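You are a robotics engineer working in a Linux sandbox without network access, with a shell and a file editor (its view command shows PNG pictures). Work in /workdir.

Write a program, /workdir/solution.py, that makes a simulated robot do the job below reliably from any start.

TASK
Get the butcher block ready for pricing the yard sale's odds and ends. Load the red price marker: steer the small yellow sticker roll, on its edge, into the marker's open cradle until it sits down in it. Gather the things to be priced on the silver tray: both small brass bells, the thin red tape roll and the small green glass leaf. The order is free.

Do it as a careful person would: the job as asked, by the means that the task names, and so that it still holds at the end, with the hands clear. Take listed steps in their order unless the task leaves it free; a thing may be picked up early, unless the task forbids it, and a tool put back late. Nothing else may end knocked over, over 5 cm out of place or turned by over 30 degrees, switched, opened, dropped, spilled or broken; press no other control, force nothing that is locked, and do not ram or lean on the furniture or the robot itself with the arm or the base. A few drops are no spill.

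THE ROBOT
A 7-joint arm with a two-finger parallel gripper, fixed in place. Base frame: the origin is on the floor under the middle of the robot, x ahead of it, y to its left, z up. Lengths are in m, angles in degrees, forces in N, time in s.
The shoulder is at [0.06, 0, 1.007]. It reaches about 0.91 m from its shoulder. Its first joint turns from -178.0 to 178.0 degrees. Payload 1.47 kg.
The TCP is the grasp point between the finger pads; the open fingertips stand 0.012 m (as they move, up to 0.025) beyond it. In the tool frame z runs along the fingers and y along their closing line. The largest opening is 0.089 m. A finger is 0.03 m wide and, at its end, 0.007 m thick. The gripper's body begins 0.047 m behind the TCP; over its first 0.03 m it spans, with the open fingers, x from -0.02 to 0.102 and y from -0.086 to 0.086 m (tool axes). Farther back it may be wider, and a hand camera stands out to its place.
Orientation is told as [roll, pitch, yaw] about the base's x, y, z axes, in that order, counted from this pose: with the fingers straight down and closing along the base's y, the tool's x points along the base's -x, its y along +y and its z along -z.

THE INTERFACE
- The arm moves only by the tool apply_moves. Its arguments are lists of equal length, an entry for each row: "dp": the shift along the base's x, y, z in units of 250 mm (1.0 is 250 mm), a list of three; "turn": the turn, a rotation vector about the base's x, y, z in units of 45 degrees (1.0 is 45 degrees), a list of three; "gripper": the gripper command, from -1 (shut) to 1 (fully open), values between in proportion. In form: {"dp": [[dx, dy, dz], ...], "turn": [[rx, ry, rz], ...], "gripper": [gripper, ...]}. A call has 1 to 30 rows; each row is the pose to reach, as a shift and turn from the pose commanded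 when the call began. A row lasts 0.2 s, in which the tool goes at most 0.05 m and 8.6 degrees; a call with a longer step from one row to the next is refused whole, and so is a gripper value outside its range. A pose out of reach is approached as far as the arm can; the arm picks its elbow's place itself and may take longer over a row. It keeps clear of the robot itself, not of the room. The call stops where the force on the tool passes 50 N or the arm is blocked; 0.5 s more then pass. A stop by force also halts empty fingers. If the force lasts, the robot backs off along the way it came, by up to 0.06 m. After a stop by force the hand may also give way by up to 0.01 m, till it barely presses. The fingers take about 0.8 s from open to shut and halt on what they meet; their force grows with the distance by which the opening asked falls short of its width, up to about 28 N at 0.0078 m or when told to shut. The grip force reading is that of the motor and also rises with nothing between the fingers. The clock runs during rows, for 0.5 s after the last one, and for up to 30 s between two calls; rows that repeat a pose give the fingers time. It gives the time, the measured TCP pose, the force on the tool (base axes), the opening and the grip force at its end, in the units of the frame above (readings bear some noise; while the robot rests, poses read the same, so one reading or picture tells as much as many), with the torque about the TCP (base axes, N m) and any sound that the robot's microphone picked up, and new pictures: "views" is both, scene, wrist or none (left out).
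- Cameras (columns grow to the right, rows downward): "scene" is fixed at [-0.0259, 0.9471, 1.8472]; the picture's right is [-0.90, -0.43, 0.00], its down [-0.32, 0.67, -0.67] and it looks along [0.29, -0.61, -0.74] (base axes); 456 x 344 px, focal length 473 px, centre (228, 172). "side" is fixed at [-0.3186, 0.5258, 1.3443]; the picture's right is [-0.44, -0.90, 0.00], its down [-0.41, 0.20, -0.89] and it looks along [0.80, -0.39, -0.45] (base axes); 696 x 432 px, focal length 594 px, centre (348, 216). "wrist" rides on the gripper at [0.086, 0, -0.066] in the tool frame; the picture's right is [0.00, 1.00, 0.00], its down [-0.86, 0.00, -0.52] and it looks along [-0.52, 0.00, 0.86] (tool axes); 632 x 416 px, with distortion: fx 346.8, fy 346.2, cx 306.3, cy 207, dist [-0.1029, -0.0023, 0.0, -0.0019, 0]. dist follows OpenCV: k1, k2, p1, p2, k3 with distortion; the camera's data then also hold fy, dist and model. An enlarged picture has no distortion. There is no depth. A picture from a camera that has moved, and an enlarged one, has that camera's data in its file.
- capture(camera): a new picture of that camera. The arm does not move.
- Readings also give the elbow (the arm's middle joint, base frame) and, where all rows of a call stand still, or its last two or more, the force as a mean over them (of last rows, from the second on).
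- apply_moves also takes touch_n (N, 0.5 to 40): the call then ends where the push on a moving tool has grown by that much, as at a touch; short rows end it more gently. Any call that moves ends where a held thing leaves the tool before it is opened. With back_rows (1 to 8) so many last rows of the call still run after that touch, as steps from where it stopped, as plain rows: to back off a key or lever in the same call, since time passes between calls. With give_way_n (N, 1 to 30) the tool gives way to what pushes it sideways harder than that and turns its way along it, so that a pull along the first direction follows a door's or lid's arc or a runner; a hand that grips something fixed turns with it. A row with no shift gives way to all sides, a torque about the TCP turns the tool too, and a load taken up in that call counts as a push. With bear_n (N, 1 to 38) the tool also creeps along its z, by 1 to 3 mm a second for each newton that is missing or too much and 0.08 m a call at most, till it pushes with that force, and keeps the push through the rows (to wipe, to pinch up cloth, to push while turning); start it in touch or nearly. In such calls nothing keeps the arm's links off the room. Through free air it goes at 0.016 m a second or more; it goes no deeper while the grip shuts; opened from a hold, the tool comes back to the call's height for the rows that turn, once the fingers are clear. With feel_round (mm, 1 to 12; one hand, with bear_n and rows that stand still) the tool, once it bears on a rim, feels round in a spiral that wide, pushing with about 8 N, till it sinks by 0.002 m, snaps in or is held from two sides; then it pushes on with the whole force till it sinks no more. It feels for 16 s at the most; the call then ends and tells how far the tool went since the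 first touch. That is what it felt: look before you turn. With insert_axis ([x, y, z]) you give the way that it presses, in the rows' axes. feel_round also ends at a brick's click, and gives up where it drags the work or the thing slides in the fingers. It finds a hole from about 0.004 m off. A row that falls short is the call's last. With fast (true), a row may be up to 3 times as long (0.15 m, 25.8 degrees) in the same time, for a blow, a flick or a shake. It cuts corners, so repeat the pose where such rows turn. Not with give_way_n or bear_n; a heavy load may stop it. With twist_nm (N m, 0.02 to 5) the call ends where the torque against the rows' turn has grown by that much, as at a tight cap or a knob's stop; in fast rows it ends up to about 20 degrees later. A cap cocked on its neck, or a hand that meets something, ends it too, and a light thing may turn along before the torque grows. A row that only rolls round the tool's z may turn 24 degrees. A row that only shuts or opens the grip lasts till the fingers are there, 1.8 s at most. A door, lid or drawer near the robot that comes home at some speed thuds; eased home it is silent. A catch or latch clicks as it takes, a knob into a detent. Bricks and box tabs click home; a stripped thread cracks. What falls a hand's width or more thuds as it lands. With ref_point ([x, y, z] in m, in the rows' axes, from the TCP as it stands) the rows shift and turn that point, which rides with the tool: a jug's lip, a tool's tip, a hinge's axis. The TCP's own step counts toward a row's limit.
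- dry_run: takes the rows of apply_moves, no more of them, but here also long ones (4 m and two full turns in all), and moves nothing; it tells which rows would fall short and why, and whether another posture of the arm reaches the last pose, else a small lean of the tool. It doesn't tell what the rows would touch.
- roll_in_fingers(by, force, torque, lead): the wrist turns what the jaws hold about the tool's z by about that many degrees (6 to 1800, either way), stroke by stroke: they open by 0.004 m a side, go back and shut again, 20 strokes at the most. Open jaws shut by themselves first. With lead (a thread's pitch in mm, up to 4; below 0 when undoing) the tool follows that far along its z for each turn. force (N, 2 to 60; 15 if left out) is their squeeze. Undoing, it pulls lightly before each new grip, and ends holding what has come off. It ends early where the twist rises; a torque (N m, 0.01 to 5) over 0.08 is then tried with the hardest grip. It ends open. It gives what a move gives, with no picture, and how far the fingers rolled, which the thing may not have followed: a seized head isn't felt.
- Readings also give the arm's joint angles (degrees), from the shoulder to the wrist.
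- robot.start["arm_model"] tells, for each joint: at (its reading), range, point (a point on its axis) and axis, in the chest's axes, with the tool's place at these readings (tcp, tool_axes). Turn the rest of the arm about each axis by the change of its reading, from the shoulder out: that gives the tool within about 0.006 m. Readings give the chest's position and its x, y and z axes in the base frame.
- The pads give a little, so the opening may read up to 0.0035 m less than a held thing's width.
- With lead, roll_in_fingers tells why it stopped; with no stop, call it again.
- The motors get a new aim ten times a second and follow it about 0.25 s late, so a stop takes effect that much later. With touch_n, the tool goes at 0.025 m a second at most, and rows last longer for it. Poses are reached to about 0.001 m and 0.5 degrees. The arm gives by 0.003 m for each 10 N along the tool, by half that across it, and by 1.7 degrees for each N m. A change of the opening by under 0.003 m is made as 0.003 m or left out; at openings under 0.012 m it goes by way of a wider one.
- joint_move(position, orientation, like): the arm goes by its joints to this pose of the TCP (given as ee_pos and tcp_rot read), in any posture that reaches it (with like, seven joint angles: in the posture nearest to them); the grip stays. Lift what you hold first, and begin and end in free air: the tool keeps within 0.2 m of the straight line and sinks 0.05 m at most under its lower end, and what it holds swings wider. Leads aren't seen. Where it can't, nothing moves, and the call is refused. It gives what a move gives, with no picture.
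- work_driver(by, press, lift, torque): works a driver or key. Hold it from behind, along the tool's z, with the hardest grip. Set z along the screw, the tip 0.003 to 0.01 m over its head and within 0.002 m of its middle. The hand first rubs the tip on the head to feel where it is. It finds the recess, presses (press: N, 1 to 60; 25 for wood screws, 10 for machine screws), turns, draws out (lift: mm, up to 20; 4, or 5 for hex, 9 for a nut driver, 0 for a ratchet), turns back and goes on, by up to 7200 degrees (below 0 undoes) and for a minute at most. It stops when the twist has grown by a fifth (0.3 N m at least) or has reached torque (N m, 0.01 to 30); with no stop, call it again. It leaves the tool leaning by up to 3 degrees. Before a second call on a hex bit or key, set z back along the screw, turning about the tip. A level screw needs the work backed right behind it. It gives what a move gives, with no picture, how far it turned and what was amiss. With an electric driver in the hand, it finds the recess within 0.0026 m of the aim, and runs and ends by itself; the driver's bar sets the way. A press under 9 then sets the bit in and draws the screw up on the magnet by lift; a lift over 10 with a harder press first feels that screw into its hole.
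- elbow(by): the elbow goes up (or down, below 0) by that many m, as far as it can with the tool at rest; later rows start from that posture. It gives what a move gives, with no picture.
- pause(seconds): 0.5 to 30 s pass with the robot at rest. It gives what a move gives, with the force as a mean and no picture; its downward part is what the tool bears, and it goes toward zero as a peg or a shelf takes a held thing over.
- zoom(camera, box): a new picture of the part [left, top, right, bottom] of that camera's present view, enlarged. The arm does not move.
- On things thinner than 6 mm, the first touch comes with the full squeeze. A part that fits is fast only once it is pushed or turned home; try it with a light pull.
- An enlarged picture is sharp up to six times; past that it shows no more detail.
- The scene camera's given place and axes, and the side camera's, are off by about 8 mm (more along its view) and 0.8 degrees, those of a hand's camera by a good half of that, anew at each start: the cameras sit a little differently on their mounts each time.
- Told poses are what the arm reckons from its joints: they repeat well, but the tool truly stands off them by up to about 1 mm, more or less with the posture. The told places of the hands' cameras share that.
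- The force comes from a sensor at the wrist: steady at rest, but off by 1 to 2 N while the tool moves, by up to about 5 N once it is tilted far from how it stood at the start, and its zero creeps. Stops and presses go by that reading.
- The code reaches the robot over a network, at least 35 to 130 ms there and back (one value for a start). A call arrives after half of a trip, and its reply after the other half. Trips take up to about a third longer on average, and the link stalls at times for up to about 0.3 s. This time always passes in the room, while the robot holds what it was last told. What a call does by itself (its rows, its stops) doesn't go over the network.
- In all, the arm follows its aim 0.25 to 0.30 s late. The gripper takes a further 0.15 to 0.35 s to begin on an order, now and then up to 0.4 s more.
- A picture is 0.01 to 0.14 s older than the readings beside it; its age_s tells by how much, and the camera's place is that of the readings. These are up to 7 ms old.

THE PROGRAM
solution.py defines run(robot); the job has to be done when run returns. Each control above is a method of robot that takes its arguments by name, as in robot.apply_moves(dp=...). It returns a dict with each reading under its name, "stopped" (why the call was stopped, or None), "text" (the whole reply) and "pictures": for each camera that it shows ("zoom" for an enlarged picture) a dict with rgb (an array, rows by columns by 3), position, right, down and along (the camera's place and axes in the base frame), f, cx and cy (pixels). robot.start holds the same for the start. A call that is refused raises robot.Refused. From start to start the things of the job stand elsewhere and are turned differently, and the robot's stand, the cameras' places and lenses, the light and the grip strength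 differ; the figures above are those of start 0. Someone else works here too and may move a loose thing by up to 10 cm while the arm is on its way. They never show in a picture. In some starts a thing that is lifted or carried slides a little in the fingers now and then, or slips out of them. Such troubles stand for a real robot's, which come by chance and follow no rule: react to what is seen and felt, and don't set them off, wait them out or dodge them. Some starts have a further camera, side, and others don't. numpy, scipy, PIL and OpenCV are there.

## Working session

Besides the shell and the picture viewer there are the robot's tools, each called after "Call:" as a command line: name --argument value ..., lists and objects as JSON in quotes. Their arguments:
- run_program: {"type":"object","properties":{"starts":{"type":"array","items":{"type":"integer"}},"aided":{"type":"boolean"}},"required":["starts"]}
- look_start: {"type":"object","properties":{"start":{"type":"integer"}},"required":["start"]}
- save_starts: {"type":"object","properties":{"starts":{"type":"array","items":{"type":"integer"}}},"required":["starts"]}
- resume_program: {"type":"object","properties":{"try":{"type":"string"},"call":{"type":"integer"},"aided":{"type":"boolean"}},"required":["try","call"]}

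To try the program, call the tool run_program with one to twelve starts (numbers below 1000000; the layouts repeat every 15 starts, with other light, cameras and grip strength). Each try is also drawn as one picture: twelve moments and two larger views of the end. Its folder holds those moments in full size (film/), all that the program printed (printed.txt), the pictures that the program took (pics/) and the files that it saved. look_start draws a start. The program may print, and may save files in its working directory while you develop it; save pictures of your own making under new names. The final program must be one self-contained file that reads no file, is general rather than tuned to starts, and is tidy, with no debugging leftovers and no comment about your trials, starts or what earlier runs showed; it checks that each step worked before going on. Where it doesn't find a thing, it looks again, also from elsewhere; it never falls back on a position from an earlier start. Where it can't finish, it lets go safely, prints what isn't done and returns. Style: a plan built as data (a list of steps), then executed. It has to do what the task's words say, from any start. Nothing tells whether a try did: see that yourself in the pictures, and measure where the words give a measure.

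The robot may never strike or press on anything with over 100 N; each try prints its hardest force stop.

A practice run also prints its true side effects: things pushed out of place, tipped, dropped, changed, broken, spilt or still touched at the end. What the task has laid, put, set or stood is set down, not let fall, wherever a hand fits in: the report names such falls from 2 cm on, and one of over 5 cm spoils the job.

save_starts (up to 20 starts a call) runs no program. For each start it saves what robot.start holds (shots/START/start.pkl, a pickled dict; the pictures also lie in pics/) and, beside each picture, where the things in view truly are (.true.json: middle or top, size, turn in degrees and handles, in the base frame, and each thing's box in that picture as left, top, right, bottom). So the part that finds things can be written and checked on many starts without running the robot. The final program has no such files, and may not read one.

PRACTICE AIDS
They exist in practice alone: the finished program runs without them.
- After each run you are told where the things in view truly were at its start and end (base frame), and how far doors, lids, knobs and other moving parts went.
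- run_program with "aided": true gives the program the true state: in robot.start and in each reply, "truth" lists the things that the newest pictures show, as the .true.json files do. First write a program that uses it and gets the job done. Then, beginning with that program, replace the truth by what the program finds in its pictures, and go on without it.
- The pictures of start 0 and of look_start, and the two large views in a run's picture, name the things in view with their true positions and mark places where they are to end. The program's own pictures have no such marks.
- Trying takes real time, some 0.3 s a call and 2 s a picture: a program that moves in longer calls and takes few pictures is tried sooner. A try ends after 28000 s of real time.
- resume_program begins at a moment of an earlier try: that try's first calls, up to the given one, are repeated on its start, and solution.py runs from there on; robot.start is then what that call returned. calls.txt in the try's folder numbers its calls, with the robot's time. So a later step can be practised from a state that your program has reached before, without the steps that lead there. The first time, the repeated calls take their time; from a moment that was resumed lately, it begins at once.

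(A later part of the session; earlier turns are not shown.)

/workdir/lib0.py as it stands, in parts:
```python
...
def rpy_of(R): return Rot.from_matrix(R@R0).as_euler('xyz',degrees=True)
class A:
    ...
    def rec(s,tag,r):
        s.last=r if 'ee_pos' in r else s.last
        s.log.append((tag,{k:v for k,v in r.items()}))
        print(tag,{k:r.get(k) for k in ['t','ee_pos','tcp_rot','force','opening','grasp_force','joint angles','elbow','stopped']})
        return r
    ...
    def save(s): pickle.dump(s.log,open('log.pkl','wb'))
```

View /workdir/v/side.png

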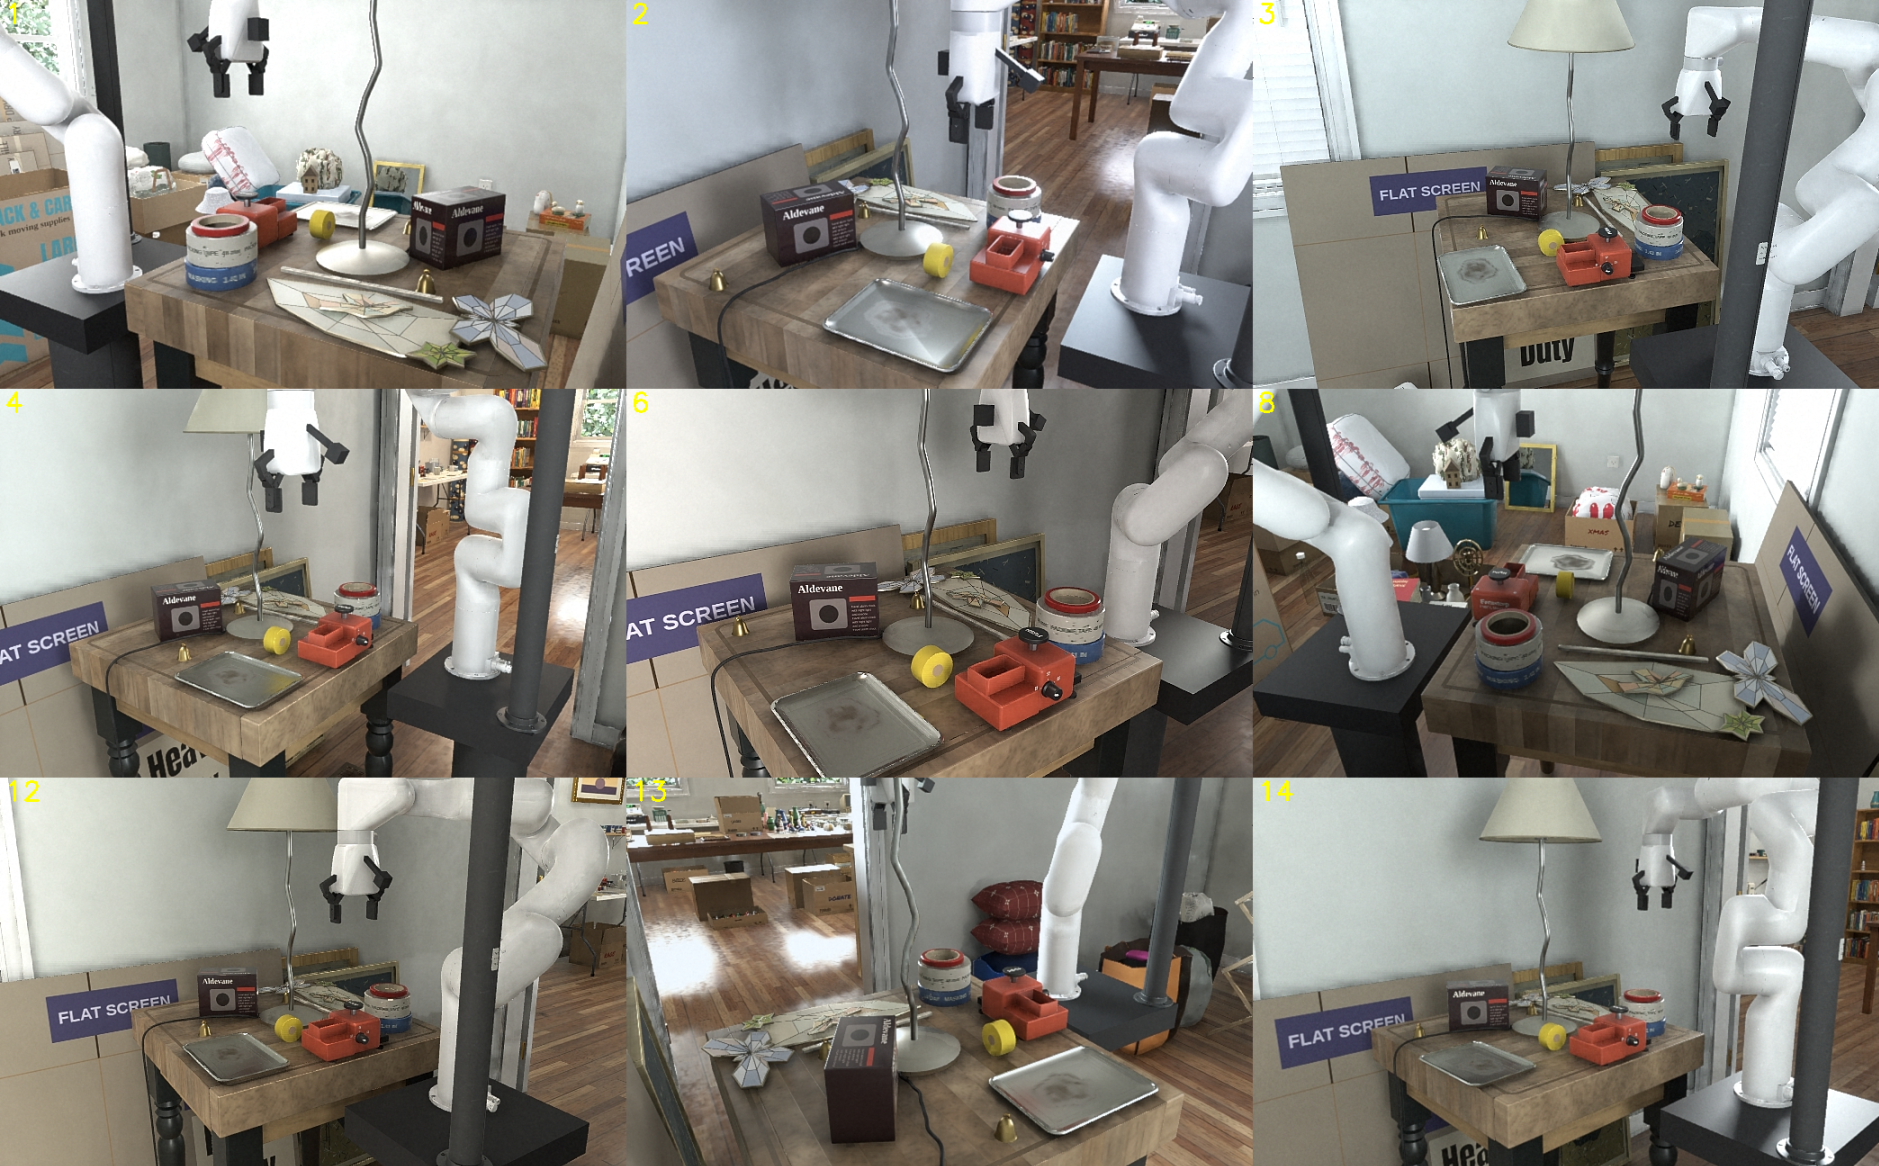

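```bash
cd /workdir; cat > kin.py <<'E'
import numpy as np
from scipy.spatial.transform import Rotation as Rot
MDH=[(0,0,0),(-90,0,0),(90,0,0.293),(90,0.0525,0),(90,0.0775,0.3425),(90,0,0),(-90,0.076,0.097)]
def frames(q,sh=(0.06,0,1.007)):
    q=np.array(q,float); q[3]=180-q[3]
    T=np.eye(4); T[:3,3]=sh; out=[]
    for (al,a,d),th in zip(MDH,np.radians(q)):
        ca,sa=np.cos(np.radians(al)),np.sin(np.radians(al)); c,s=np.cos(th),np.sin(th)
        T=T@np.array([[c,-s,0,a],[s*ca,c*ca,-sa,-sa*d],[s*sa,c*sa,ca,ca*d],[0,0,0,1]])
        out.append(T)
    t=np.eye(4); t[2,3]=0.1498
    out.append(T@t)
    return out
def proj(c,P):
    d=np.asarray(P,float)-c['position']; z=d@np.array(c['along']); x=d@np.array(c['right'])/z; y=d@np.array(c['down'])/z
    if c.get('dist') is not None:
        k1,k2,p1,p2,k3=c['dist']; r2=x*x+y*y; k=1+k1*r2+k2*r2*r2+k3*r2**3
        x,y=x*k+2*p1*x*y+p2*(r2+2*x*x), y*k+p1*(r2+2*y*y)+2*p2*x*y
    return np.stack([c['cx']+c['f']*x,c['cy']+c.get('fy',c['f'])*y],-1)
E
python3 - <<'E'
import pickle,numpy as np
from kin import *
from lib0 import rpy_of
s=pickle.load(open('shots/0/start.pkl','rb')); cam=s['pictures']['scene']
rng=np.random.default_rng(1)
def skel(q):
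    F=frames(q); P=[f[:3,3] for f in F]; P=np.array([P[0],P[2],P[3],P[4],P[6],P[7]])
    return np.concatenate([np.linspace(a,b,5) for a,b in zip(P[:-1],P[1:])])
def ok(q):
    P=skel(q)
    r=np.hypot(P[:,0]-0.528,P[:,1]-0.176)
    if (r<np.where(P[:,2]>1.08,0.30,0.2)).any(): return False
    if ((P[:,0]>0.1)&(P[:,1]>-0.22)&(P[:,1]<0.62)&(P[:,2]<1.0)).any(): return False
    if (P[:,2]<0.9).any() or (P[:,0]>0.62).any() or (P[:,1]<-0.6).any() or (P[:,1]>0.65).any() or (P[:,2]>1.5).any(): return False
    if (np.hypot(P[:,0]+0.13,P[:,1]-0.17)<0.2).any(): return False
    if np.linalg.norm(P[-12:]-[0.06,0,0.95],axis=1).min()<0.24: return False
    return True
def vis(q):
    u=proj(cam,skel(q)); return ((u[:,0]>15)&(u[:,0]<440)&(u[:,1]>15)&(u[:,1]<330)).mean()
lo=np.array([-170,-110,-170,30,-170,-60,-170]);hi=np.array([170,110,170,150,170,170,170])
q=np.array(s['joint angles']); out=[]
while len(out)<40:
    n=np.clip(q+rng.normal(size=7)*[40,30,50,30,70,45,80],lo,hi)
    if vis(n)<0.95 or not ok(n): continue
    if all(ok(q+(n-q)*t) for t in np.linspace(0.05,1,25)[(4 if not out else 0):]):
        T=frames(n)[-1]; out.append((np.round(n,1).tolist(),np.round(T[:3,3],4).tolist(),np.round(rpy_of(T[:3,:3]),2).tolist())); q=n
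for o in out: print(o)
open('solution.py','w').write(open('lib0.py').read()+f'''
POSES={out}
def run(robot):
    a=A(robot)
    for q,p,o in POSES:
        t=time.time()
        try: r=a.rec('jm',robot.joint_move(position=p,orientation=o,like=q))
        except robot.Refused as e: print('refused',e); continue
        print(np.round(np.array(r['joint angles'])-q,1), time.time()-t)
        a.log.append(('pic',robot.capture(camera='scene')))
        a.log.append(('pic',robot.capture(camera='side')))
    a.save()
''')
E
```

```text
([65.1, -78.6, -105.6, 83.2, -110.1, 170.0, -130.8], [-0.0228, -0.4514, 0.9468], [-95.47, 8.0, -120.17])
([57.6, -45.5, -121.4, 109.8, -77.6, 170.0, -170.0], [-0.0511, -0.344, 1.0848], [-130.9, 46.05, -156.21])
([77.7, -19.1, -148.3, 133.2, -113.2, 155.7, -170.0], [-0.0189, -0.3761, 1.1876], [-144.13, 12.68, -120.45])
([64.8, -11.9, -79.4, 135.0, -125.9, 51.4, -82.7], [0.5716, -0.2576, 1.0187], [-69.86, -51.42, 21.58])
([65.4, 4.0, -135.7, 133.9, -49.8, 95.5, -4.8], [-0.0291, -0.3282, 0.9877], [54.77, -48.09, 104.96])
([65.8, -1.8, -152.6, 150.0, -140.3, 93.7, -39.0], [-0.0732, -0.4987, 1.0708], [-144.61, -59.59, 8.86])
([100.7, 5.0, -157.0, 150.0, -170.0, 64.6, 44.9], [0.3327, -0.4678, 1.0298], [102.08, -40.74, -163.12])
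([146.1, -6.9, -170.0, 150.0, -170.0, 103.7, 107.6], [0.5277, -0.2587, 1.0921], [128.68, 19.13, -112.22])
([127.7, 0.1, -170.0, 150.0, -58.1, 94.9, 170.0], [0.0659, -0.295, 0.9286], [-54.51, 70.95, -38.8])
([147.5, -12.2, -170.0, 120.7, -62.7, 121.8, 170.0], [0.2415, -0.319, 1.0592], [-94.99, 60.4, -67.76])
([139.1, -48.7, -160.2, 76.4, -77.6, 116.5, -54.4], [0.4024, -0.454, 0.9583], [-38.67, -79.62, -107.29])
([135.9, -52.4, -144.4, 75.9, -73.2, 147.3, 8.6], [0.3696, -0.3372, 0.9967], [93.82, -45.56, 104.15])
([139.4, -53.6, -136.5, 78.1, -64.7, 170.0, 42.4], [0.374, -0.2282, 1.0598], [109.01, -21.86, 95.65])
([74.9, -50.2, -164.7, 76.6, -36.8, 170.0, -47.1], [-0.0537, -0.3287, 1.0638], [-136.81, -53.66, -132.01])
([75.1, -50.7, -140.0, 92.6, -120.8, 170.0, -80.6], [-0.0254, -0.4465, 1.125], [-170.93, -53.29, -48.94])
([72.3, -74.8, -109.0, 78.0, -130.5, 169.3, -79.7], [0.0024, -0.4924, 1.0046], [-113.43, -66.52, -93.73])
([65.7, -44.4, -92.5, 122.7, -83.2, 170.0, -170.0], [0.1015, -0.3359, 1.124], [-113.33, 46.37, -103.37])
([77.8, -74.3, -91.3, 114.7, -101.3, 165.9, -170.0], [0.1825, -0.3955, 0.9673], [-81.0, 54.65, -65.27])
([89.7, -54.8, -116.3, 111.7, -131.2, 170.0, -32.2], [0.2107, -0.4245, 1.0925], [136.59, -47.51, 66.97])
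([107.6, -54.9, -99.4, 128.2, -156.9, 151.1, -3.2], [0.4809, -0.2755, 1.1262], [115.29, -14.6, 162.0])
([59.0, -27.0, -92.3, 136.5, -56.4, 140.8, 24.8], [0.0776, -0.2668, 1.0297], [95.57, -50.55, 90.72])
([43.2, 1.7, -49.6, 150.0, -107.1, 133.2, -1.1], [0.3301, -0.2496, 1.174], [148.2, -32.31, 120.94])
([58.7, -2.6, -102.3, 150.0, -95.7, 110.8, -49.8], [0.1025, -0.3978, 1.0552], [-136.14, -64.18, -6.18])
([36.0, -13.4, -57.3, 144.4, -83.4, 145.9, -62.6], [0.1433, -0.2831, 1.166], [-149.36, -59.13, -8.21])
([57.8, 5.6, -115.9, 138.1, -25.3, 170.0, -140.7], [0.0833, -0.1009, 1.2049], [-128.99, 17.92, -160.71])
([75.3, 19.0, -91.1, 150.0, -86.3, 170.0, -5.1], [0.2118, -0.0803, 1.2641], [149.21, 5.87, 71.61])
([74.8, 18.5, -148.5, 150.0, -38.9, 170.0, -50.6], [0.0335, -0.0498, 1.2241], [-173.53, -53.0, -82.36])
([105.8, 7.3, -170.0, 150.0, -78.9, 170.0, 124.2], [0.0159, -0.1624, 1.2502], [-169.39, 38.61, 146.27])
([78.5, 0.2, -152.3, 150.0, -101.9, 144.6, 126.8], [-0.0629, -0.2944, 1.2006], [177.19, 39.93, 163.4])
([45.0, -10.4, -117.7, 140.9, -59.8, 125.0, 77.0], [-0.093, -0.242, 1.0165], [97.44, 10.67, 66.35])
([47.0, 9.3, -108.7, 150.0, -156.8, 66.3, 30.0], [0.2433, -0.5042, 1.0254], [107.57, -54.51, 173.47])
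([70.7, 4.6, -134.1, 139.8, -163.9, 20.5, 15.5], [0.2823, -0.465, 0.9301], [39.66, -54.89, -116.75])
([86.8, 24.8, -170.0, 150.0, -170.0, 27.8, -100.8], [0.1045, -0.4821, 1.0505], [-82.2, 6.77, 1.54])
([45.0, 29.5, -131.7, 150.0, -170.0, 17.2, -110.1], [0.0445, -0.4597, 0.9806], [-66.6, 32.38, 0.93])
([19.5, 32.9, -112.4, 150.0, -170.0, 52.7, -117.6], [0.0035, -0.5232, 1.0677], [-104.53, 49.97, -21.78])
([45.0, 33.4, -113.0, 150.0, -162.0, 19.2, -8.8], [0.1657, -0.4494, 0.947], [-51.54, -56.78, -35.34])
([36.1, 6.7, -85.1, 150.0, -170.0, 72.8, -1.2], [0.3909, -0.4354, 1.0197], [-167.44, -76.86, 109.79])
([83.4, 19.0, -138.9, 150.0, -80.2, 27.5, -116.0], [0.2498, -0.4074, 0.9388], [-49.55, -27.55, -34.88])
([54.1, 57.0, -170.0, 150.0, 6.6, 70.6, -104.0], [-0.0514, -0.2498, 1.0503], [15.15, -5.55, 162.63])
([70.0, 18.5, -142.4, 150.0, 82.5, 24.2, -160.4], [0.2008, -0.4277, 0.9262], [39.26, 14.33, -156.99])
```

Call:
run_program --starts '[0]'

```text
start 0: the program ran to its end; ended at 71 s after 90 calls; force stops 0; side effects: none; picture: runs/003_start0/film.png
truly, at the start (base frame, m): price sticker roll middle [0.39, 0.26, 0.833], turned 0.0 degrees; price marker cradle top [0.28, 0.229, 0.854], turned 0.0 degrees; electrical tape roll middle [0.347, 0.001, 0.895], turned 0.0 degrees; silver tray middle [0.36, 0.41, 0.811], turned 0.0 degrees; small brass bell middle [0.514, 0.438, 0.819], turned 42.0 degrees; small brass bell middle [0.65, 0.115, 0.819], turned 14.0 degrees; leaf suncatcher middle [0.725, -0.065, 0.812], turned 30.0 degrees; packing tape roll middle [0.345, 0.006, 0.865], turned 40.0 degrees; wavy table lamp middle [0.528, 0.176, 1.14], turned 0.0 degrees; masking tape roll middle [0.343, 0.004, 0.823], turned 0.0 degrees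; price marker plunger middle [0.28, 0.16, 0.901], slid to -0.0 (shut 0.0, open 0.014); price marker middle [0.28, 0.172, 0.842], turned 0.0 degrees; hanging rod middle [0.55, 0.078, 0.809], turned 3.0 degrees; bird suncatcher middle [0.597, 0.007, 0.812], turned 20.0 degrees; price dial middle [0.22, 0.18, 0.847], turned to 0.0 degrees (shut 0.0, open 140.0); stained glass panel middle [0.575, -0.008, 0.807], turned -4.0 degrees
truly, at the end (base frame, m): price sticker roll middle [0.39, 0.26, 0.833], turned 0.0 degrees; price marker cradle top [0.28, 0.229, 0.854], turned 0.0 degrees; electrical tape roll middle [0.347, 0.001, 0.895], turned 0.0 degrees; silver tray middle [0.36, 0.41, 0.811], turned 0.0 degrees; small brass bell middle [0.514, 0.438, 0.819], turned 42.0 degrees; small brass bell middle [0.65, 0.115, 0.819], turned 14.0 degrees; leaf suncatcher middle [0.725, -0.065, 0.812], turned 30.0 degrees
truly, parts that move: price marker plunger slides from 0 (shut) to 14 (open) mm: -0 at the start, -0 to -0 on the way, -0 at the end; price dial turns from 0 (shut) to 140 (open) degrees: 0 at the start, 0 to 0 on the way, 0 at the end
, 'force': [0.3, 1.2, -0.1], 'opening': 0.0888, 'grasp_force': 0.0, 'joint angles': [82.7, 25.1, -165.9, 149.8, -171.0, 27.3, -98.4], 'elbow': [0.0828, 0.0757, 1.2941], 'stopped': None}
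[-4.1  0.3  4.1 -0.2 -1.  -0.5  2.4] 7.940889596939087
jm {'t': 54.6, 'ee_pos': [0.0442, -0.4598, 0.9801], 'tcp_rot': [-66.6, 32.1, 1.1], 'force': [0.6, 0.6, -0.5], 'opening': 0.0888, 'grasp_force': 0.1, 'joint angles': [47.6, 28.1, -134.8, 150.2, -168.8, 17.8, -112.9], 'elbow': [0.1591, 0.0528, 1.2832], 'stopped': None}
[ 2.6 -1.4 -3.1  0.2  1.2  0.6 -2.8] 3.3637301921844482
jm {'t': 56.4, 'ee_pos': [0.0036, -0.5235, 1.0676], 'tcp_rot': [-104.6, 50.0, -21.8], 'force': [0.9, 1.1, -0.4], 'opening': 0.0888, 'grasp_force': 0.0, 'joint angles': [18.2, 34.5, -111.1, 149.9, -170.0, 52.6, -115.9], 'elbow': [0.218, 0.0002, 1.259], 'stopped': None}
[-1.3  1.6  1.3 -0.1  0.  -0.1  1.7] 4.111711025238037
jm {'t': 59.6, 'ee_pos': [0.1659, -0.449, 0.9468], 'tcp_rot': [-51.4, -57.0, -35.3], 'force': [0.4, 0.4, -0.5], 'opening': 0.0888, 'grasp_force': 0.0, 'joint angles': [45.3, 33.2, -113.2, 150.2, -162.0, 19.5, -8.9], 'elbow': [0.1949, 0.068, 1.264], 'stopped': None}
[ 0.3 -0.2 -0.2  0.2  0.   0.3 -0.1] 6.902554512023926
jm {'t': 61.7, 'ee_pos': [0.3908, -0.4359, 1.0202], 'tcp_rot': [-168.6, -76.9, 111.0], 'force': [0.7, 1.1, 0.1], 'opening': 0.0888, 'grasp_force': 0.1, 'joint angles': [36.0, 6.7, -85.1, 149.9, -170.0, 72.7, -0.8], 'elbow': [0.1221, -0.0192, 1.2969], 'stopped': None}
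[-0.1  0.   0.  -0.1  0.  -0.1  0.4] 4.23126745223999
jm {'t': 65.1, 'ee_pos': [0.2493, -0.4075, 0.939], 'tcp_rot': [-49.5, -27.3, -35.0], 'force': [-0.1, 0.7, -0.2], 'opening': 0.0888, 'grasp_force': 0.1, 'joint angles': [78.1, 20.8, -134.1, 150.2, -77.8, 25.3, -117.3], 'elbow': [0.1109, 0.0609, 1.2941], 'stopped': None}
[-5.3  1.8  4.8  0.2  2.4 -2.2 -1.3] 8.391242027282715
jm {'t': 67.9, 'ee_pos': [-0.051, -0.2502, 1.0504], 'tcp_rot': [15.2, -5.3, 162.4], 'force': [0.5, 0.9, -0.7], 'opening': 0.0888, 'grasp_force': 0.1, 'joint angles': [52.4, 57.3, -169.0, 150.0, 8.0, 70.8, -104.9], 'elbow': [0.201, 0.1669, 1.209], 'stopped': None}
[-1.7  0.3  1.   0.   1.4  0.2 -0.9] 6.3123085498809814
jm {'t': 70.5, 'ee_pos': [0.2011, -0.4273, 0.9257], 'tcp_rot': [39.5, 14.3, -157.0], 'force': [0.3, 0.8, -0.1], 'opening': 0.0888, 'grasp_force': 0.1, 'joint angles': [65.3, 19.8, -138.0, 150.0, 84.4, 25.9, -161.4], 'elbow': [0.1183, 0.0419, 1.2959], 'stopped': None}
[-4.7  1.3  4.4  0.   1.9  1.7 -1. ] 6.235243082046509
```

```bash
cd /workdir; grep -v "^jm" runs/003_start0/printed.txt | cut -c1-250
```

```text
refused it found no way there; nothing moved
refused it found no way there; nothing moved
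refused it found no way there; nothing moved
[-3.9  3.7  3.  -0.4  0.6 -2.8  2.3] 15.843494176864624
[-5.1  0.6  5.   0.2  0.3 -0.6 -0.2] 6.857388496398926
refused it found no way there; nothing moved
[-8.5  0.3  8.8  0.   0.6  0.2  0.6] 7.724236249923706
[-8.7 -0.3  8.6  0.  -0.8  0.2 -0.8] 4.922638416290283
[-24.5   0.1  24.5   0.    0.1  -0.1   0. ] 7.290090084075928
[-8.2 -0.4  8.8 -0.4 -0.6  1.5  0.6] 4.104579448699951
[-3.8 -1.   6.2  0.2 -3.5  2.7  0.7] 12.300475597381592
[-1.7 -1.1  3.2 -0.2 -1.7  1.6  0.7] 5.0064826011657715
refused it found no way there; nothing moved
[-3.  -0.8  4.  -0.7  2.1  1.4  4.9] 4.852833032608032
refused it found no way there; nothing moved
refused it found no way there; nothing moved
refused it found no way there; nothing moved
refused it found no way there; nothing moved
refused it found no way there; nothing moved
[ 0.9  3.3 -1.  -0.4  5.9 -1.5  4.3] 7.0195207595825195
[ 0.1  2.9 -0.7  0.5  0.2 -2.2 -1.4] 6.882007360458374
[ 2.4  0.  -2.2 -0.1  0.3 -0.1  0.2] 4.018219232559204
[-3.8 -1.   3.8  0.2 -0.5  1.  -0.1] 4.464576482772827
[ 0.4 -0.7 -0.1  0.2 -0.3  0.4 -0.3] 3.821873664855957
refused it found no way there; nothing moved
refused it found no way there; nothing moved
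refused it found no way there; nothing moved
refused it found no way there; nothing moved
refused it found no way there; nothing moved
[-3.9 -1.8  4.2 -0.3 -0.4  1.8  1. ] 8.392151832580566
[-3.9  2.   4.1 -0.1  0.7 -0.6  1.7] 6.808121919631958
[-4.8  0.5  4.8  0.  -0.4 -0.2  1.1] 4.770570278167725
[-4.1  0.3  4.1 -0.2 -1.  -0.5  2.4] 7.940889596939087
[ 2.6 -1.4 -3.1  0.2  1.2  0.6 -2.8] 3.3637301921844482
[-1.3  1.6  1.3 -0.1  0.  -0.1  1.7] 4.111711025238037
[ 0.3 -0.2 -0.2  0.2  0.   0.3 -0.1] 6.902554512023926
[-0.1  0.   0.  -0.1  0.  -0.1  0.4] 4.23126745223999
[-5.3  1.8  4.8  0.2  2.4 -2.2 -1.3] 8.391242027282715
[-1.7  0.3  1.   0.   1.4  0.2 -0.9] 6.3123085498809814
[-4.7  1.3  4.4  0.   1.9  1.7 -1. ] 6.235243082046509
```

```bash
cd /workdir; cat > carve.py <<'E'
import pickle,numpy as np,cv2
from kin import *
L=pickle.load(open('runs/003_start0/log.pkl','rb'))
D=[];q=None
for t,r in L:
    if t=='jm': q=r['joint angles']
    elif 'scene' in r['pictures']: D.append((q,r['pictures']['scene']))
ims=[]
for q,c in D[::2][:12]:
    im=cv2.resize(c['rgb'][:260,196:,::-1],None,fx=1.8,fy=1.8,interpolation=cv2.INTER_CUBIC)
    P=(proj(c,[f[:3,3] for f in frames(q)])-[196,0])*1.8
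    cv2.polylines(im,[P.astype(np.int32)],False,(0,0,255),1)
    ims.append(im)
cv2.imwrite('v/a.png',np.vstack([np.hstack(ims[j:j+4]) for j in range(0,12,4)]))
E
python3 carve.py
```

```text
(no output)
```

View /workdir/v/a.png

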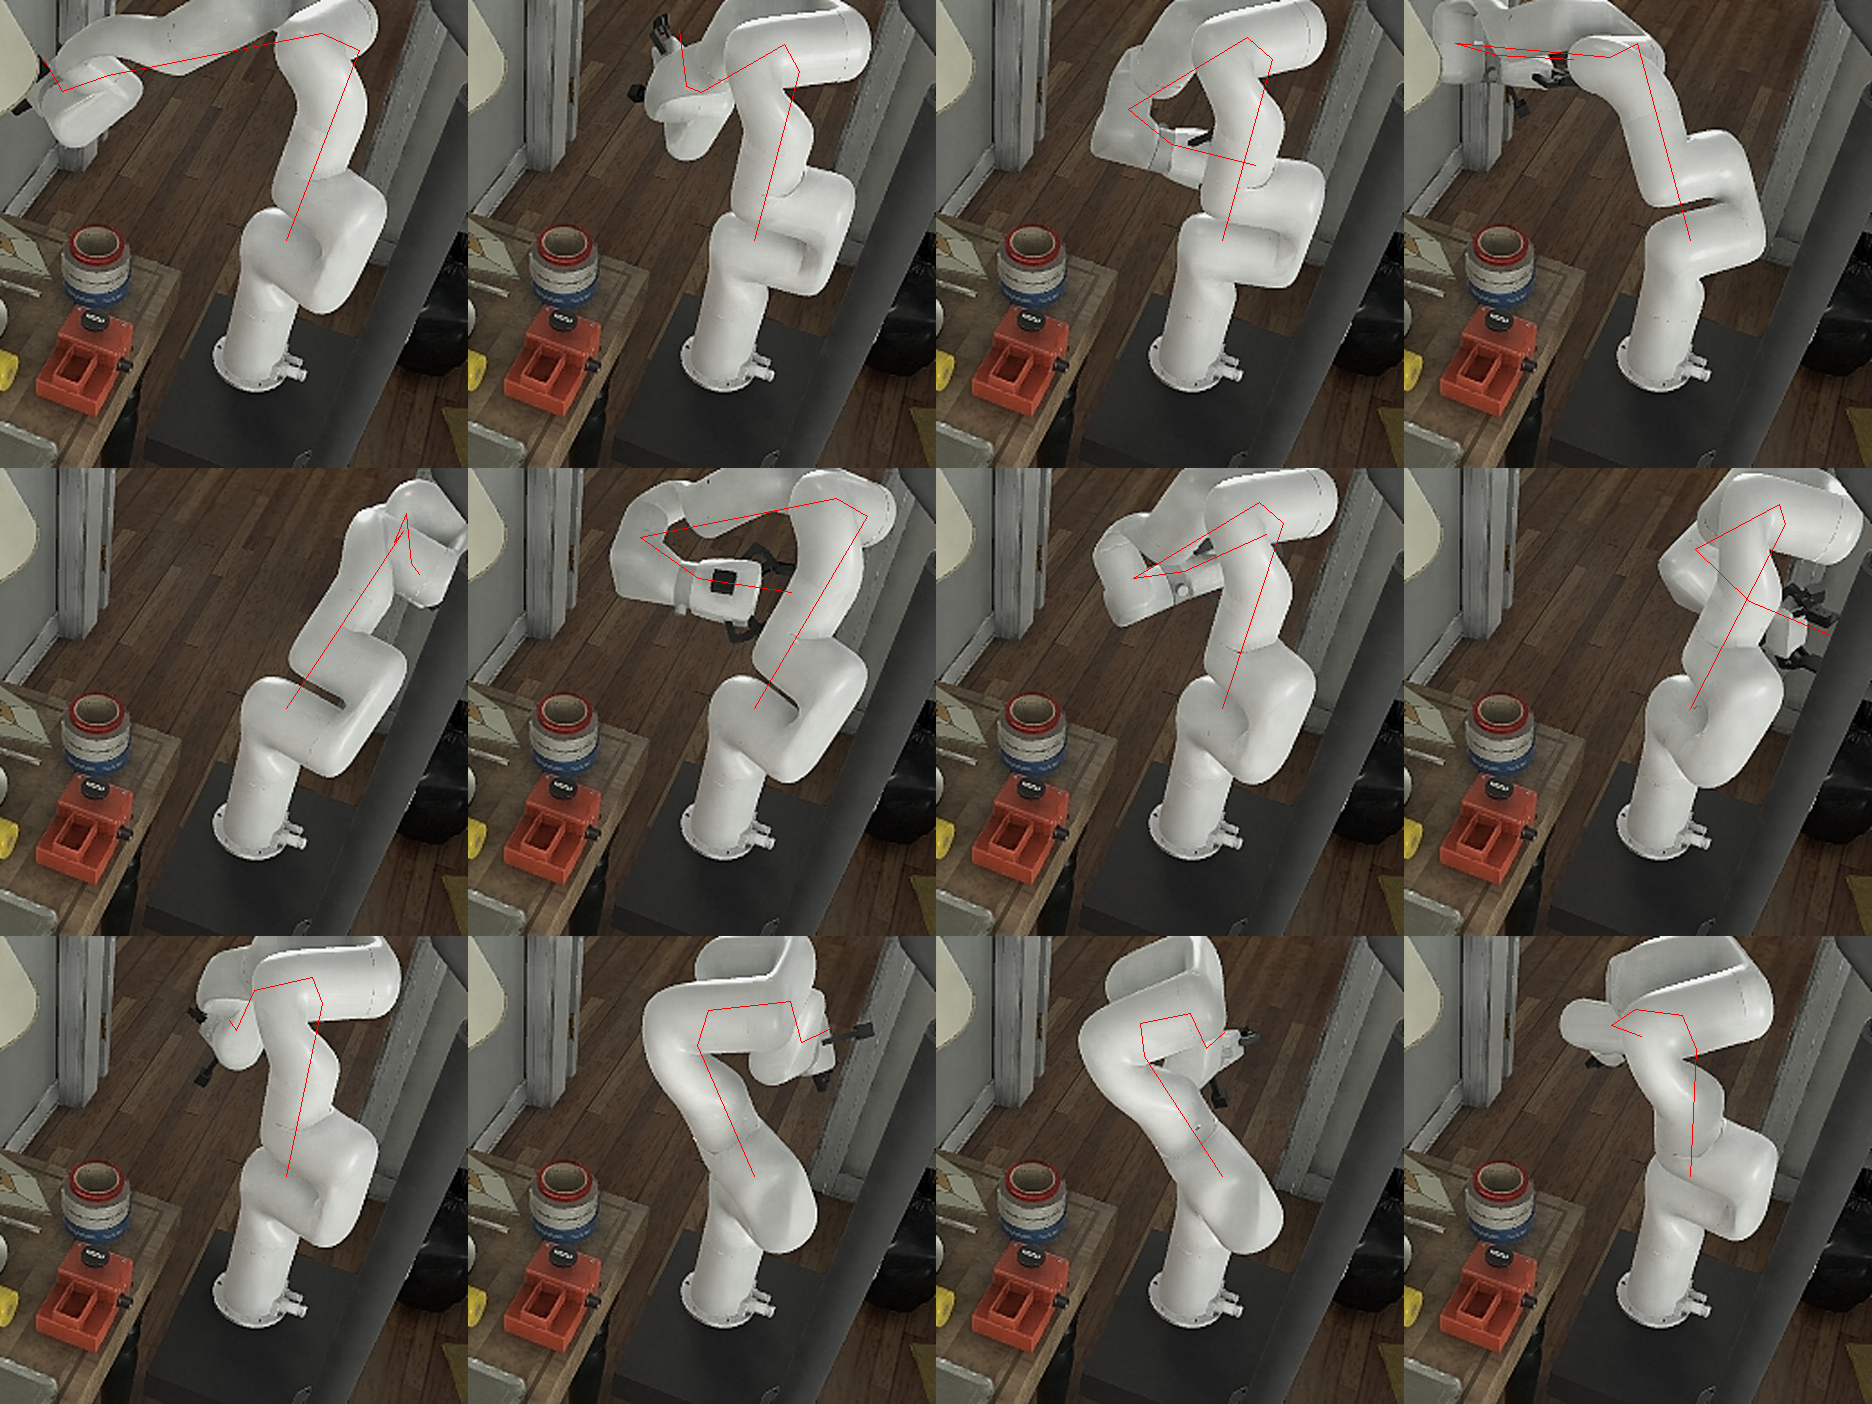

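```bash
cd /workdir; python3 - <<'E'
import pickle,numpy as np
from kin import *
from lib0 import rpy_of
s=pickle.load(open('shots/0/start.pkl','rb')); cam=s['pictures']['scene']
rng=np.random.default_rng(2)
def skel(q):
    F=frames(q); P=[f[:3,3] for f in F]; P=np.array([P[0],P[2],P[3],P[4],P[6],P[7]])
    return np.concatenate([np.linspace(a,b,5) for a,b in zip(P[:-1],P[1:])])
def ok(q):
    P=skel(q)
    r=np.hypot(P[:,0]-0.528,P[:,1]-0.176)
    if (r<np.where(P[:,2]>1.1,0.29,0.2)).any(): return False
    if ((P[:,0]>0.1)&(P[:,1]>-0.22)&(P[:,1]<0.62)&(P[:,2]<0.99)).any(): return False
    if (P[:,2]<0.8).any() or (P[:,0]>0.62).any() or (P[:,1]<-0.6).any() or (P[:,1]>0.75).any() or (P[:,2]>1.5).any(): return False
    if (np.hypot(P[:,0]+0.16,P[:,1]-0.17)<0.22).any(): return False
    if np.linalg.norm(P[-12:]-[0.06,0,0.95],axis=1).min()<0.27: return False
    return True
def vis(q):
    u=proj(cam,skel(q)); return ((u[:,0]>15)&(u[:,0]<400)&(u[:,1]>20)&(u[:,1]<330)).mean()
lo=np.array([-170,-110,-170,10,-170,-80,-170]);hi=np.array([170,110,170,150,170,170,170])
q=np.array([76.1,-64.7,-42.6,132.3,-38.7,101.9,-134.6]); out=[]
def add(n):
    T=frames(n)[-1]; out.append((np.round(n,1).tolist(),np.round(T[:3,3],4).tolist(),np.round(rpy_of(T[:3,:3]),2).tolist()))
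add(q); q=np.array([70,-25,0,135,0,70,-110.]); add(q); q=np.array([80,10,0,100,0,70,-100.]); add(q)
k=0
while len(out)<45:
    k+=1
    n=np.clip(q+rng.normal(size=7)*[15,20,45,25,70,45,70],lo,hi)
    if vis(n)<(0.95 if k<3000 else 0.8) or not ok(n) or frames(n)[4][1,3]<0.25: continue
    if np.linalg.norm(frames(n)[-1][:3,3]-frames(q)[-1][:3,3])>0.3: continue
    if all(ok(q+(n-q)*t) for t in np.linspace(0.05,1,25)):
        add(n); q=n; k=0
for o in out[::4]: print(o)
open('solution.py','w').write(open('lib0.py').read()+f'''
POSES={out}
def run(robot):
    a=A(robot)
    for q,p,o in POSES:
        try: r=a.rec('jm',robot.joint_move(position=p,orientation=o,like=q))
        except robot.Refused as e: print('refused',e); continue
        a.log.append(('pic',robot.capture(camera='scene')))
    a.save()
''')
E
```

```text
([76.1, -64.7, -42.6, 132.3, -38.7, 101.9, -134.6], [0.3494, -0.0003, 1.0495], [-0.07, 0.06, -0.06])
([103.3, -5.1, -35.3, 107.9, 45.4, 49.5, -170.0], [0.1888, 0.5638, 1.1561], [49.62, -6.29, 32.13])
([92.4, 11.6, -30.4, 77.0, 106.8, 20.8, -8.9], [0.333, 0.6447, 1.396], [-96.65, -0.36, 173.37])
([60.7, -1.9, 10.8, 99.5, 112.6, -4.7, 170.0], [0.3409, 0.5654, 1.2652], [80.44, 11.4, -24.84])
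([31.2, 20.1, 66.3, 67.2, -26.3, 91.7, 83.4], [0.1833, 0.5453, 1.2038], [-11.2, 8.55, -173.68])
([54.2, 56.5, 71.2, 10.0, -111.8, 15.0, -170.0], [0.4372, 0.6633, 1.4865], [-123.27, -53.7, 171.58])
([66.1, 57.4, 109.8, 10.0, -170.0, 93.9, -33.8], [0.4948, 0.5576, 1.3166], [68.76, 2.63, -92.64])
([68.4, 54.9, 125.5, 10.0, -71.4, 56.4, 55.2], [0.1462, 0.7318, 1.4397], [-86.04, 0.5, -152.82])
([54.5, 79.7, 170.0, 15.4, 50.0, 69.4, -167.7], [0.5598, 0.5059, 1.3999], [-147.07, -15.87, 80.79])
([35.0, 88.4, 106.0, 78.5, 113.6, 67.5, 24.0], [0.2441, 0.6758, 1.3406], [155.96, 5.49, -35.2])
([63.8, 82.9, 89.3, 46.6, 108.8, 126.4, 90.7], [0.1818, 0.5532, 1.3065], [-138.98, 12.58, 22.15])
([39.8, 46.4, 79.1, 54.2, 170.0, 25.5, -122.6], [0.2166, 0.7332, 1.4548], [-126.88, -11.41, 175.49])
```

Call:
run_program --starts '[0]'

```text
start 0: the program ran to its end; ended at 102 s after 82 calls; force stops 0; side effects: none; picture: runs/004_start0/film.png
truly, at the start (base frame, m): price sticker roll middle [0.39, 0.26, 0.833], turned 0.0 degrees; price marker cradle top [0.28, 0.229, 0.854], turned 0.0 degrees; electrical tape roll middle [0.347, 0.001, 0.895], turned 0.0 degrees; silver tray middle [0.36, 0.41, 0.811], turned 0.0 degrees; small brass bell middle [0.514, 0.438, 0.819], turned 42.0 degrees; small brass bell middle [0.65, 0.115, 0.819], turned 14.0 degrees; leaf suncatcher middle [0.725, -0.065, 0.812], turned 30.0 degrees; packing tape roll middle [0.345, 0.006, 0.865], turned 40.0 degrees; wavy table lamp middle [0.528, 0.176, 1.14], turned 0.0 degrees; masking tape roll middle [0.343, 0.004, 0.823], turned 0.0 degrees; price marker plunger middle [0.28, 0.16, 0.901], slid to -0.0 (shut 0.0, open 0.014); price marker middle [0.28, 0.172, 0.842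], turned 0.0 degrees; hanging rod middle [0.55, 0.078, 0.809], turned 3.0 degrees; bird suncatcher middle [0.597, 0.007, 0.812], turned 20.0 degrees; price dial middle [0.22, 0.18, 0.847], turned to 0.0 degrees (shut 0.0, open 140.0); stained glass panel middle [0.575, -0.008, 0.807], turned -4.0 degrees
truly, at the end (base frame, m): price sticker roll middle [0.39, 0.26, 0.833], turned 0.0 degrees; price marker cradle top [0.28, 0.229, 0.854], turned 0.0 degrees; electrical tape roll middle [0.347, 0.001, 0.895], turned 0.0 degrees; silver tray middle [0.36, 0.41, 0.811], turned 0.0 degrees; small brass bell middle [0.514, 0.438, 0.819], turned 42.0 degrees; small brass bell middle [0.65, 0.115, 0.819], turned 14.0 degrees; leaf suncatcher middle [0.725, -0.065, 0.812], turned 30.0 degrees
truly, parts that move: price marker plunger slides from 0 (shut) to 14 (open) mm: -0 at the start, -0 to -0 on the way, -0 at the end; price dial turns from 0 (shut) to 140 (open) degrees: 0 at the start, 0 to 0 on the way, 0 at the end
99, 0.2231, 1.201], 'stopped': None}
jm {'t': 80.9, 'ee_pos': [0.1875, 0.667, 1.382], 'tcp_rot': [112.9, 43.4, 79.6], 'force': [2.0, 1.6, -0.9], 'opening': 0.0888, 'grasp_force': 0.1, 'joint angles': [43.3, 63.3, 89.6, 30.1, 25.3, 72.1, -115.1], 'elbow': [0.214, 0.2179, 1.138], 'stopped': None}
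refused it found no way there; nothing moved
refused it found no way there; nothing moved
refused it found no way there; nothing moved
jm {'t': 84.9, 'ee_pos': [0.4218, 0.572, 1.2552], 'tcp_rot': [48.4, -6.5, -83.1], 'force': [0.5, 0.2, 0.5], 'opening': 0.0888, 'grasp_force': 0.1, 'joint angles': [66.8, 64.7, 149.3, 25.9, 166.2, 115.3, -49.2], 'elbow': [0.1321, 0.2361, 1.1729], 'stopped': None}
jm {'t': 87.0, 'ee_pos': [0.4617, 0.6193, 1.0343], 'tcp_rot': [-79.2, -82.1, 62.6], 'force': [0.5, 0.7, 0.1], 'opening': 0.0888, 'grasp_force': 0.0, 'joint angles': [54.5, 92.7, 102.0, 46.5, 167.9, 116.8, -104.7], 'elbow': [0.1881, 0.269, 1.0041], 'stopped': None}
jm {'t': 89.4, 'ee_pos': [0.3892, 0.7059, 1.1348], 'tcp_rot': [135.9, -31.3, -109.8], 'force': [1.8, 0.7, 0.1], 'opening': 0.0888, 'grasp_force': 0.1, 'joint angles': [50.5, 78.0, 64.8, 58.3, 167.8, 102.3, -32.6], 'elbow': [0.208, 0.2551, 1.046], 'stopped': None}
jm {'t': 91.7, 'ee_pos': [0.2441, 0.6755, 1.3406], 'tcp_rot': [155.8, 5.4, -35.0], 'force': [1.8, 1.3, 0.0], 'opening': 0.0888, 'grasp_force': 0.0, 'joint angles': [33.2, 63.8, 79.3, 81.6, 140.4, 86.2, 35.7], 'elbow': [0.256, 0.1891, 1.1271], 'stopped': None}
jm {'t': 95.0, 'ee_pos': [0.1732, 0.4324, 1.4661], 'tcp_rot': [-169.8, 50.4, -123.6], 'force': [1.5, 1.7, -0.5], 'opening': 0.0888, 'grasp_force': 0.1, 'joint angles': [42.5, 85.9, 137.0, 56.7, 28.2, 89.5, -25.9], 'elbow': [0.2491, 0.222, 1.0659], 'stopped': None}
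jm {'t': 97.4, 'ee_pos': [0.0721, 0.2186, 1.3182], 'tcp_rot': [-64.2, -17.3, -6.5], 'force': [0.3, 1.3, 0.0], 'opening': 0.0888, 'grasp_force': 0.1, 'joint angles': [40.8, 60.0, 117.1, 66.9, 33.5, 152.2, 46.0], 'elbow': [0.212, 0.193, 1.174], 'stopped': None}
refused it found no way there; nothing moved
refused it found no way there; nothing moved
refused it found no way there; nothing moved
refused it found no way there; nothing moved
refused it found no way there; nothing moved
jm {'t': 102.1, 'ee_pos': [0.2169, 0.7331, 1.4542], 'tcp_rot': [-126.8, -11.4, 175.4], 'force': [2.1, 1.5, -0.1], 'opening': 0.0888, 'grasp_force': 0.0, 'joint angles': [40.4, 43.5, 74.2, 54.8, 171.2, 26.2, -118.4], 'elbow': [0.1891, 0.176, 1.2101], 'stopped': None}
```

```bash
cd /workdir; cat > carve.py <<'E'
import pickle,numpy as np,cv2
from kin import *
from scipy.optimize import minimize
D=[]
for run in ['003','004']:
    L=pickle.load(open(f'runs/{run}_start0/log.pkl','rb')); q=None
    for t,r in L:
        if t=='jm': q=r['joint angles']
        elif 'scene' in r['pictures']: D.append((q,r['pictures']['scene']))
s=pickle.load(open('shots/0/start.pkl','rb')); D.append((s['joint angles'],s['pictures']['scene']))
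for t,r in pickle.load(open(f'runs/002_start0/log.pkl','rb')):
    if 'ee_pos' in r and 'scene' in r['pictures']: D.append((r['joint angles'],r['pictures']['scene']))
print(len(D))
def free(c):
    im=cv2.GaussianBlur(c['rgb'].astype(np.float32),(0,0),0.8)
    r,g,b=im[...,0],im[...,1],im[...,2]
    m=((r-b)/(r+8)>0.2)&(r>g+2)&(r>30)
    return m
FR=[free(c) for q,c in D]; FS=[np.array(frames(q)) for q,c in D]
cam0={k:v for k,v in D[0][1].items() if k!='rgb'}
def camx(x):
    R=Rot.from_rotvec(x[3:]).as_matrix(); c=dict(cam0); c['position']=cam0['position']+x[:3]
    for k in ['right','down','along']: c[k]=R@cam0[k]
    return c
def votes(cam,link,P):
    v=np.zeros(len(P))
    for m,F in zip(FR,FS):
        u=np.round(proj(cam,P@F[link][:3,:3].T+F[link][:3,3])-0.5).astype(int)
        i=(u[:,0]>=0)&(u[:,0]<456)&(u[:,1]>=0)&(u[:,1]<344)
        v[i]+=m[u[i,1],u[i,0]]
    return v
def grid(lo,hi,h): return np.stack(np.meshgrid(*[np.arange(a,b+1e-9,h) for a,b in zip(lo,hi)],indexing='ij'),-1)
B={0:([-.1,-.1,-.15],[.1,.18,.08]),1:([-.1,-.24,-.08],[.1,.08,.18]),2:([-.1,-.14,-.2],[.14,.14,.08]),3:([-.08,-.24,-.15],[.16,.08,.15]),4:([-.1,-.12,-.24],[.1,.14,.07]),5:([-.08,-.1,-.1],[.14,.12,.1]),7:([-.12,-.12,-.19],[.14,.12,.04])}
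if __name__=='__main__':
    G={l:grid(*B[l],0.012).reshape(-1,3) for l in [3,4,5,7]}
    for l in G: G[l]=G[l][votes(cam0,l,G[l])<14]
    f=lambda x:-sum(np.exp(-votes(camx(x*0.01),l,G[l])/1.5).sum() for l in G)
    print(f(np.zeros(6)))
    o=minimize(f,np.zeros(6),method='Nelder-Mead',options=dict(initial_simplex=np.vstack([np.zeros(6),np.eye(6)*0.8]),maxfev=500)); print(o.x,o.fun)
    cam=camx(o.x*0.01); pickle.dump(cam,open('cam0.pkl','wb'))
    V={}
    rows=[]
    for l in B:
        g=grid(*B[l],0.005); v=votes(cam,l,g.reshape(-1,3)).reshape(g.shape[:3]); V[l]=(g,v)
    pickle.dump(V,open('vox.pkl','wb'))
E
time python3 carve.py; python3 -c "import matplotlib; print(matplotlib.__version__)"
```

```text
71
-3529.98492498702
[-0.70635503  1.12586062  0.45158703 -1.04631274  0.12136009  0.34790123] -4146.305710027721
real	0m26.402s
user	0m30.705s
sys	0m2.541s
Traceback (most recent call last):
  File "<string>", line 1, in <module>
    import matplotlib; print(matplotlib.__version__)
    ^^^^^^^^^^^^^^^^^
ModuleNotFoundError: No module named 'matplotlib'
```

```bash
cd /workdir; cat > showvox.py <<'E'
import pickle,numpy as np,cv2,sys
from scipy import ndimage as ni
V=pickle.load(open('vox.pkl','rb'))
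try: from caps import CAPS
except Exception: CAPS=[]
rows=[]
S=1100
for l,(g,v) in V.items():
    occ=v<=1; lab,n=ni.label(occ); occ=lab==(np.argmax(np.bincount(lab.ravel())[1:])+1)
    P=g[occ]; row=[]
    for a,b in [(0,1),(0,2),(1,2)]:
        im=np.full((400,400,3),255,np.uint8); c=(g[0,0,0]+g[-1,-1,-1])/2
        px=lambda p:(int(round(200+(p[a]-c[a])*S)),int(round(200-(p[b]-c[b])*S)))
        th=occ.sum(3-a-b)
        for i,j in zip(*np.nonzero(th)):
            p=np.zeros(3); p[a]=g[0,0,0,a]+i*.005; p[b]=g[0,0,0,b]+j*.005; u=px(p); k=int(max(40,220-th[i,j]*6))
            cv2.rectangle(im,(u[0]-3,u[1]-3),(u[0]+3,u[1]+3),(k,k,k),-1)
        for t in np.arange(-0.25,0.26,0.05):
            p=np.zeros(3);p[a]=t;p[b]=t;u=px(p); col=(0,0,255) if abs(t)<1e-6 else (255,180,120)
            cv2.line(im,(u[0],0),(u[0],400),col);cv2.line(im,(0,u[1]),(400,u[1]),col)
        for ll,p,q,r in CAPS:
            if ll==l:
                for t in np.linspace(0,1,5): cv2.circle(im,px(np.array(p)*(1-t)+np.array(q)*t),int(r*S),(0,160,0),1)
        cv2.putText(im,f'L{l} {"xyz"[a]}-{"xyz"[b]}',(5,20),0,0.7,(0,0,0),2); row.append(im)
    rows.append(np.vstack(row))
cv2.imwrite('v/a.png',cv2.resize(np.hstack(rows[1:]),None,fx=0.8,fy=0.8,interpolation=cv2.INTER_AREA))
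E
python3 showvox.py
```

```text
(no output)
```

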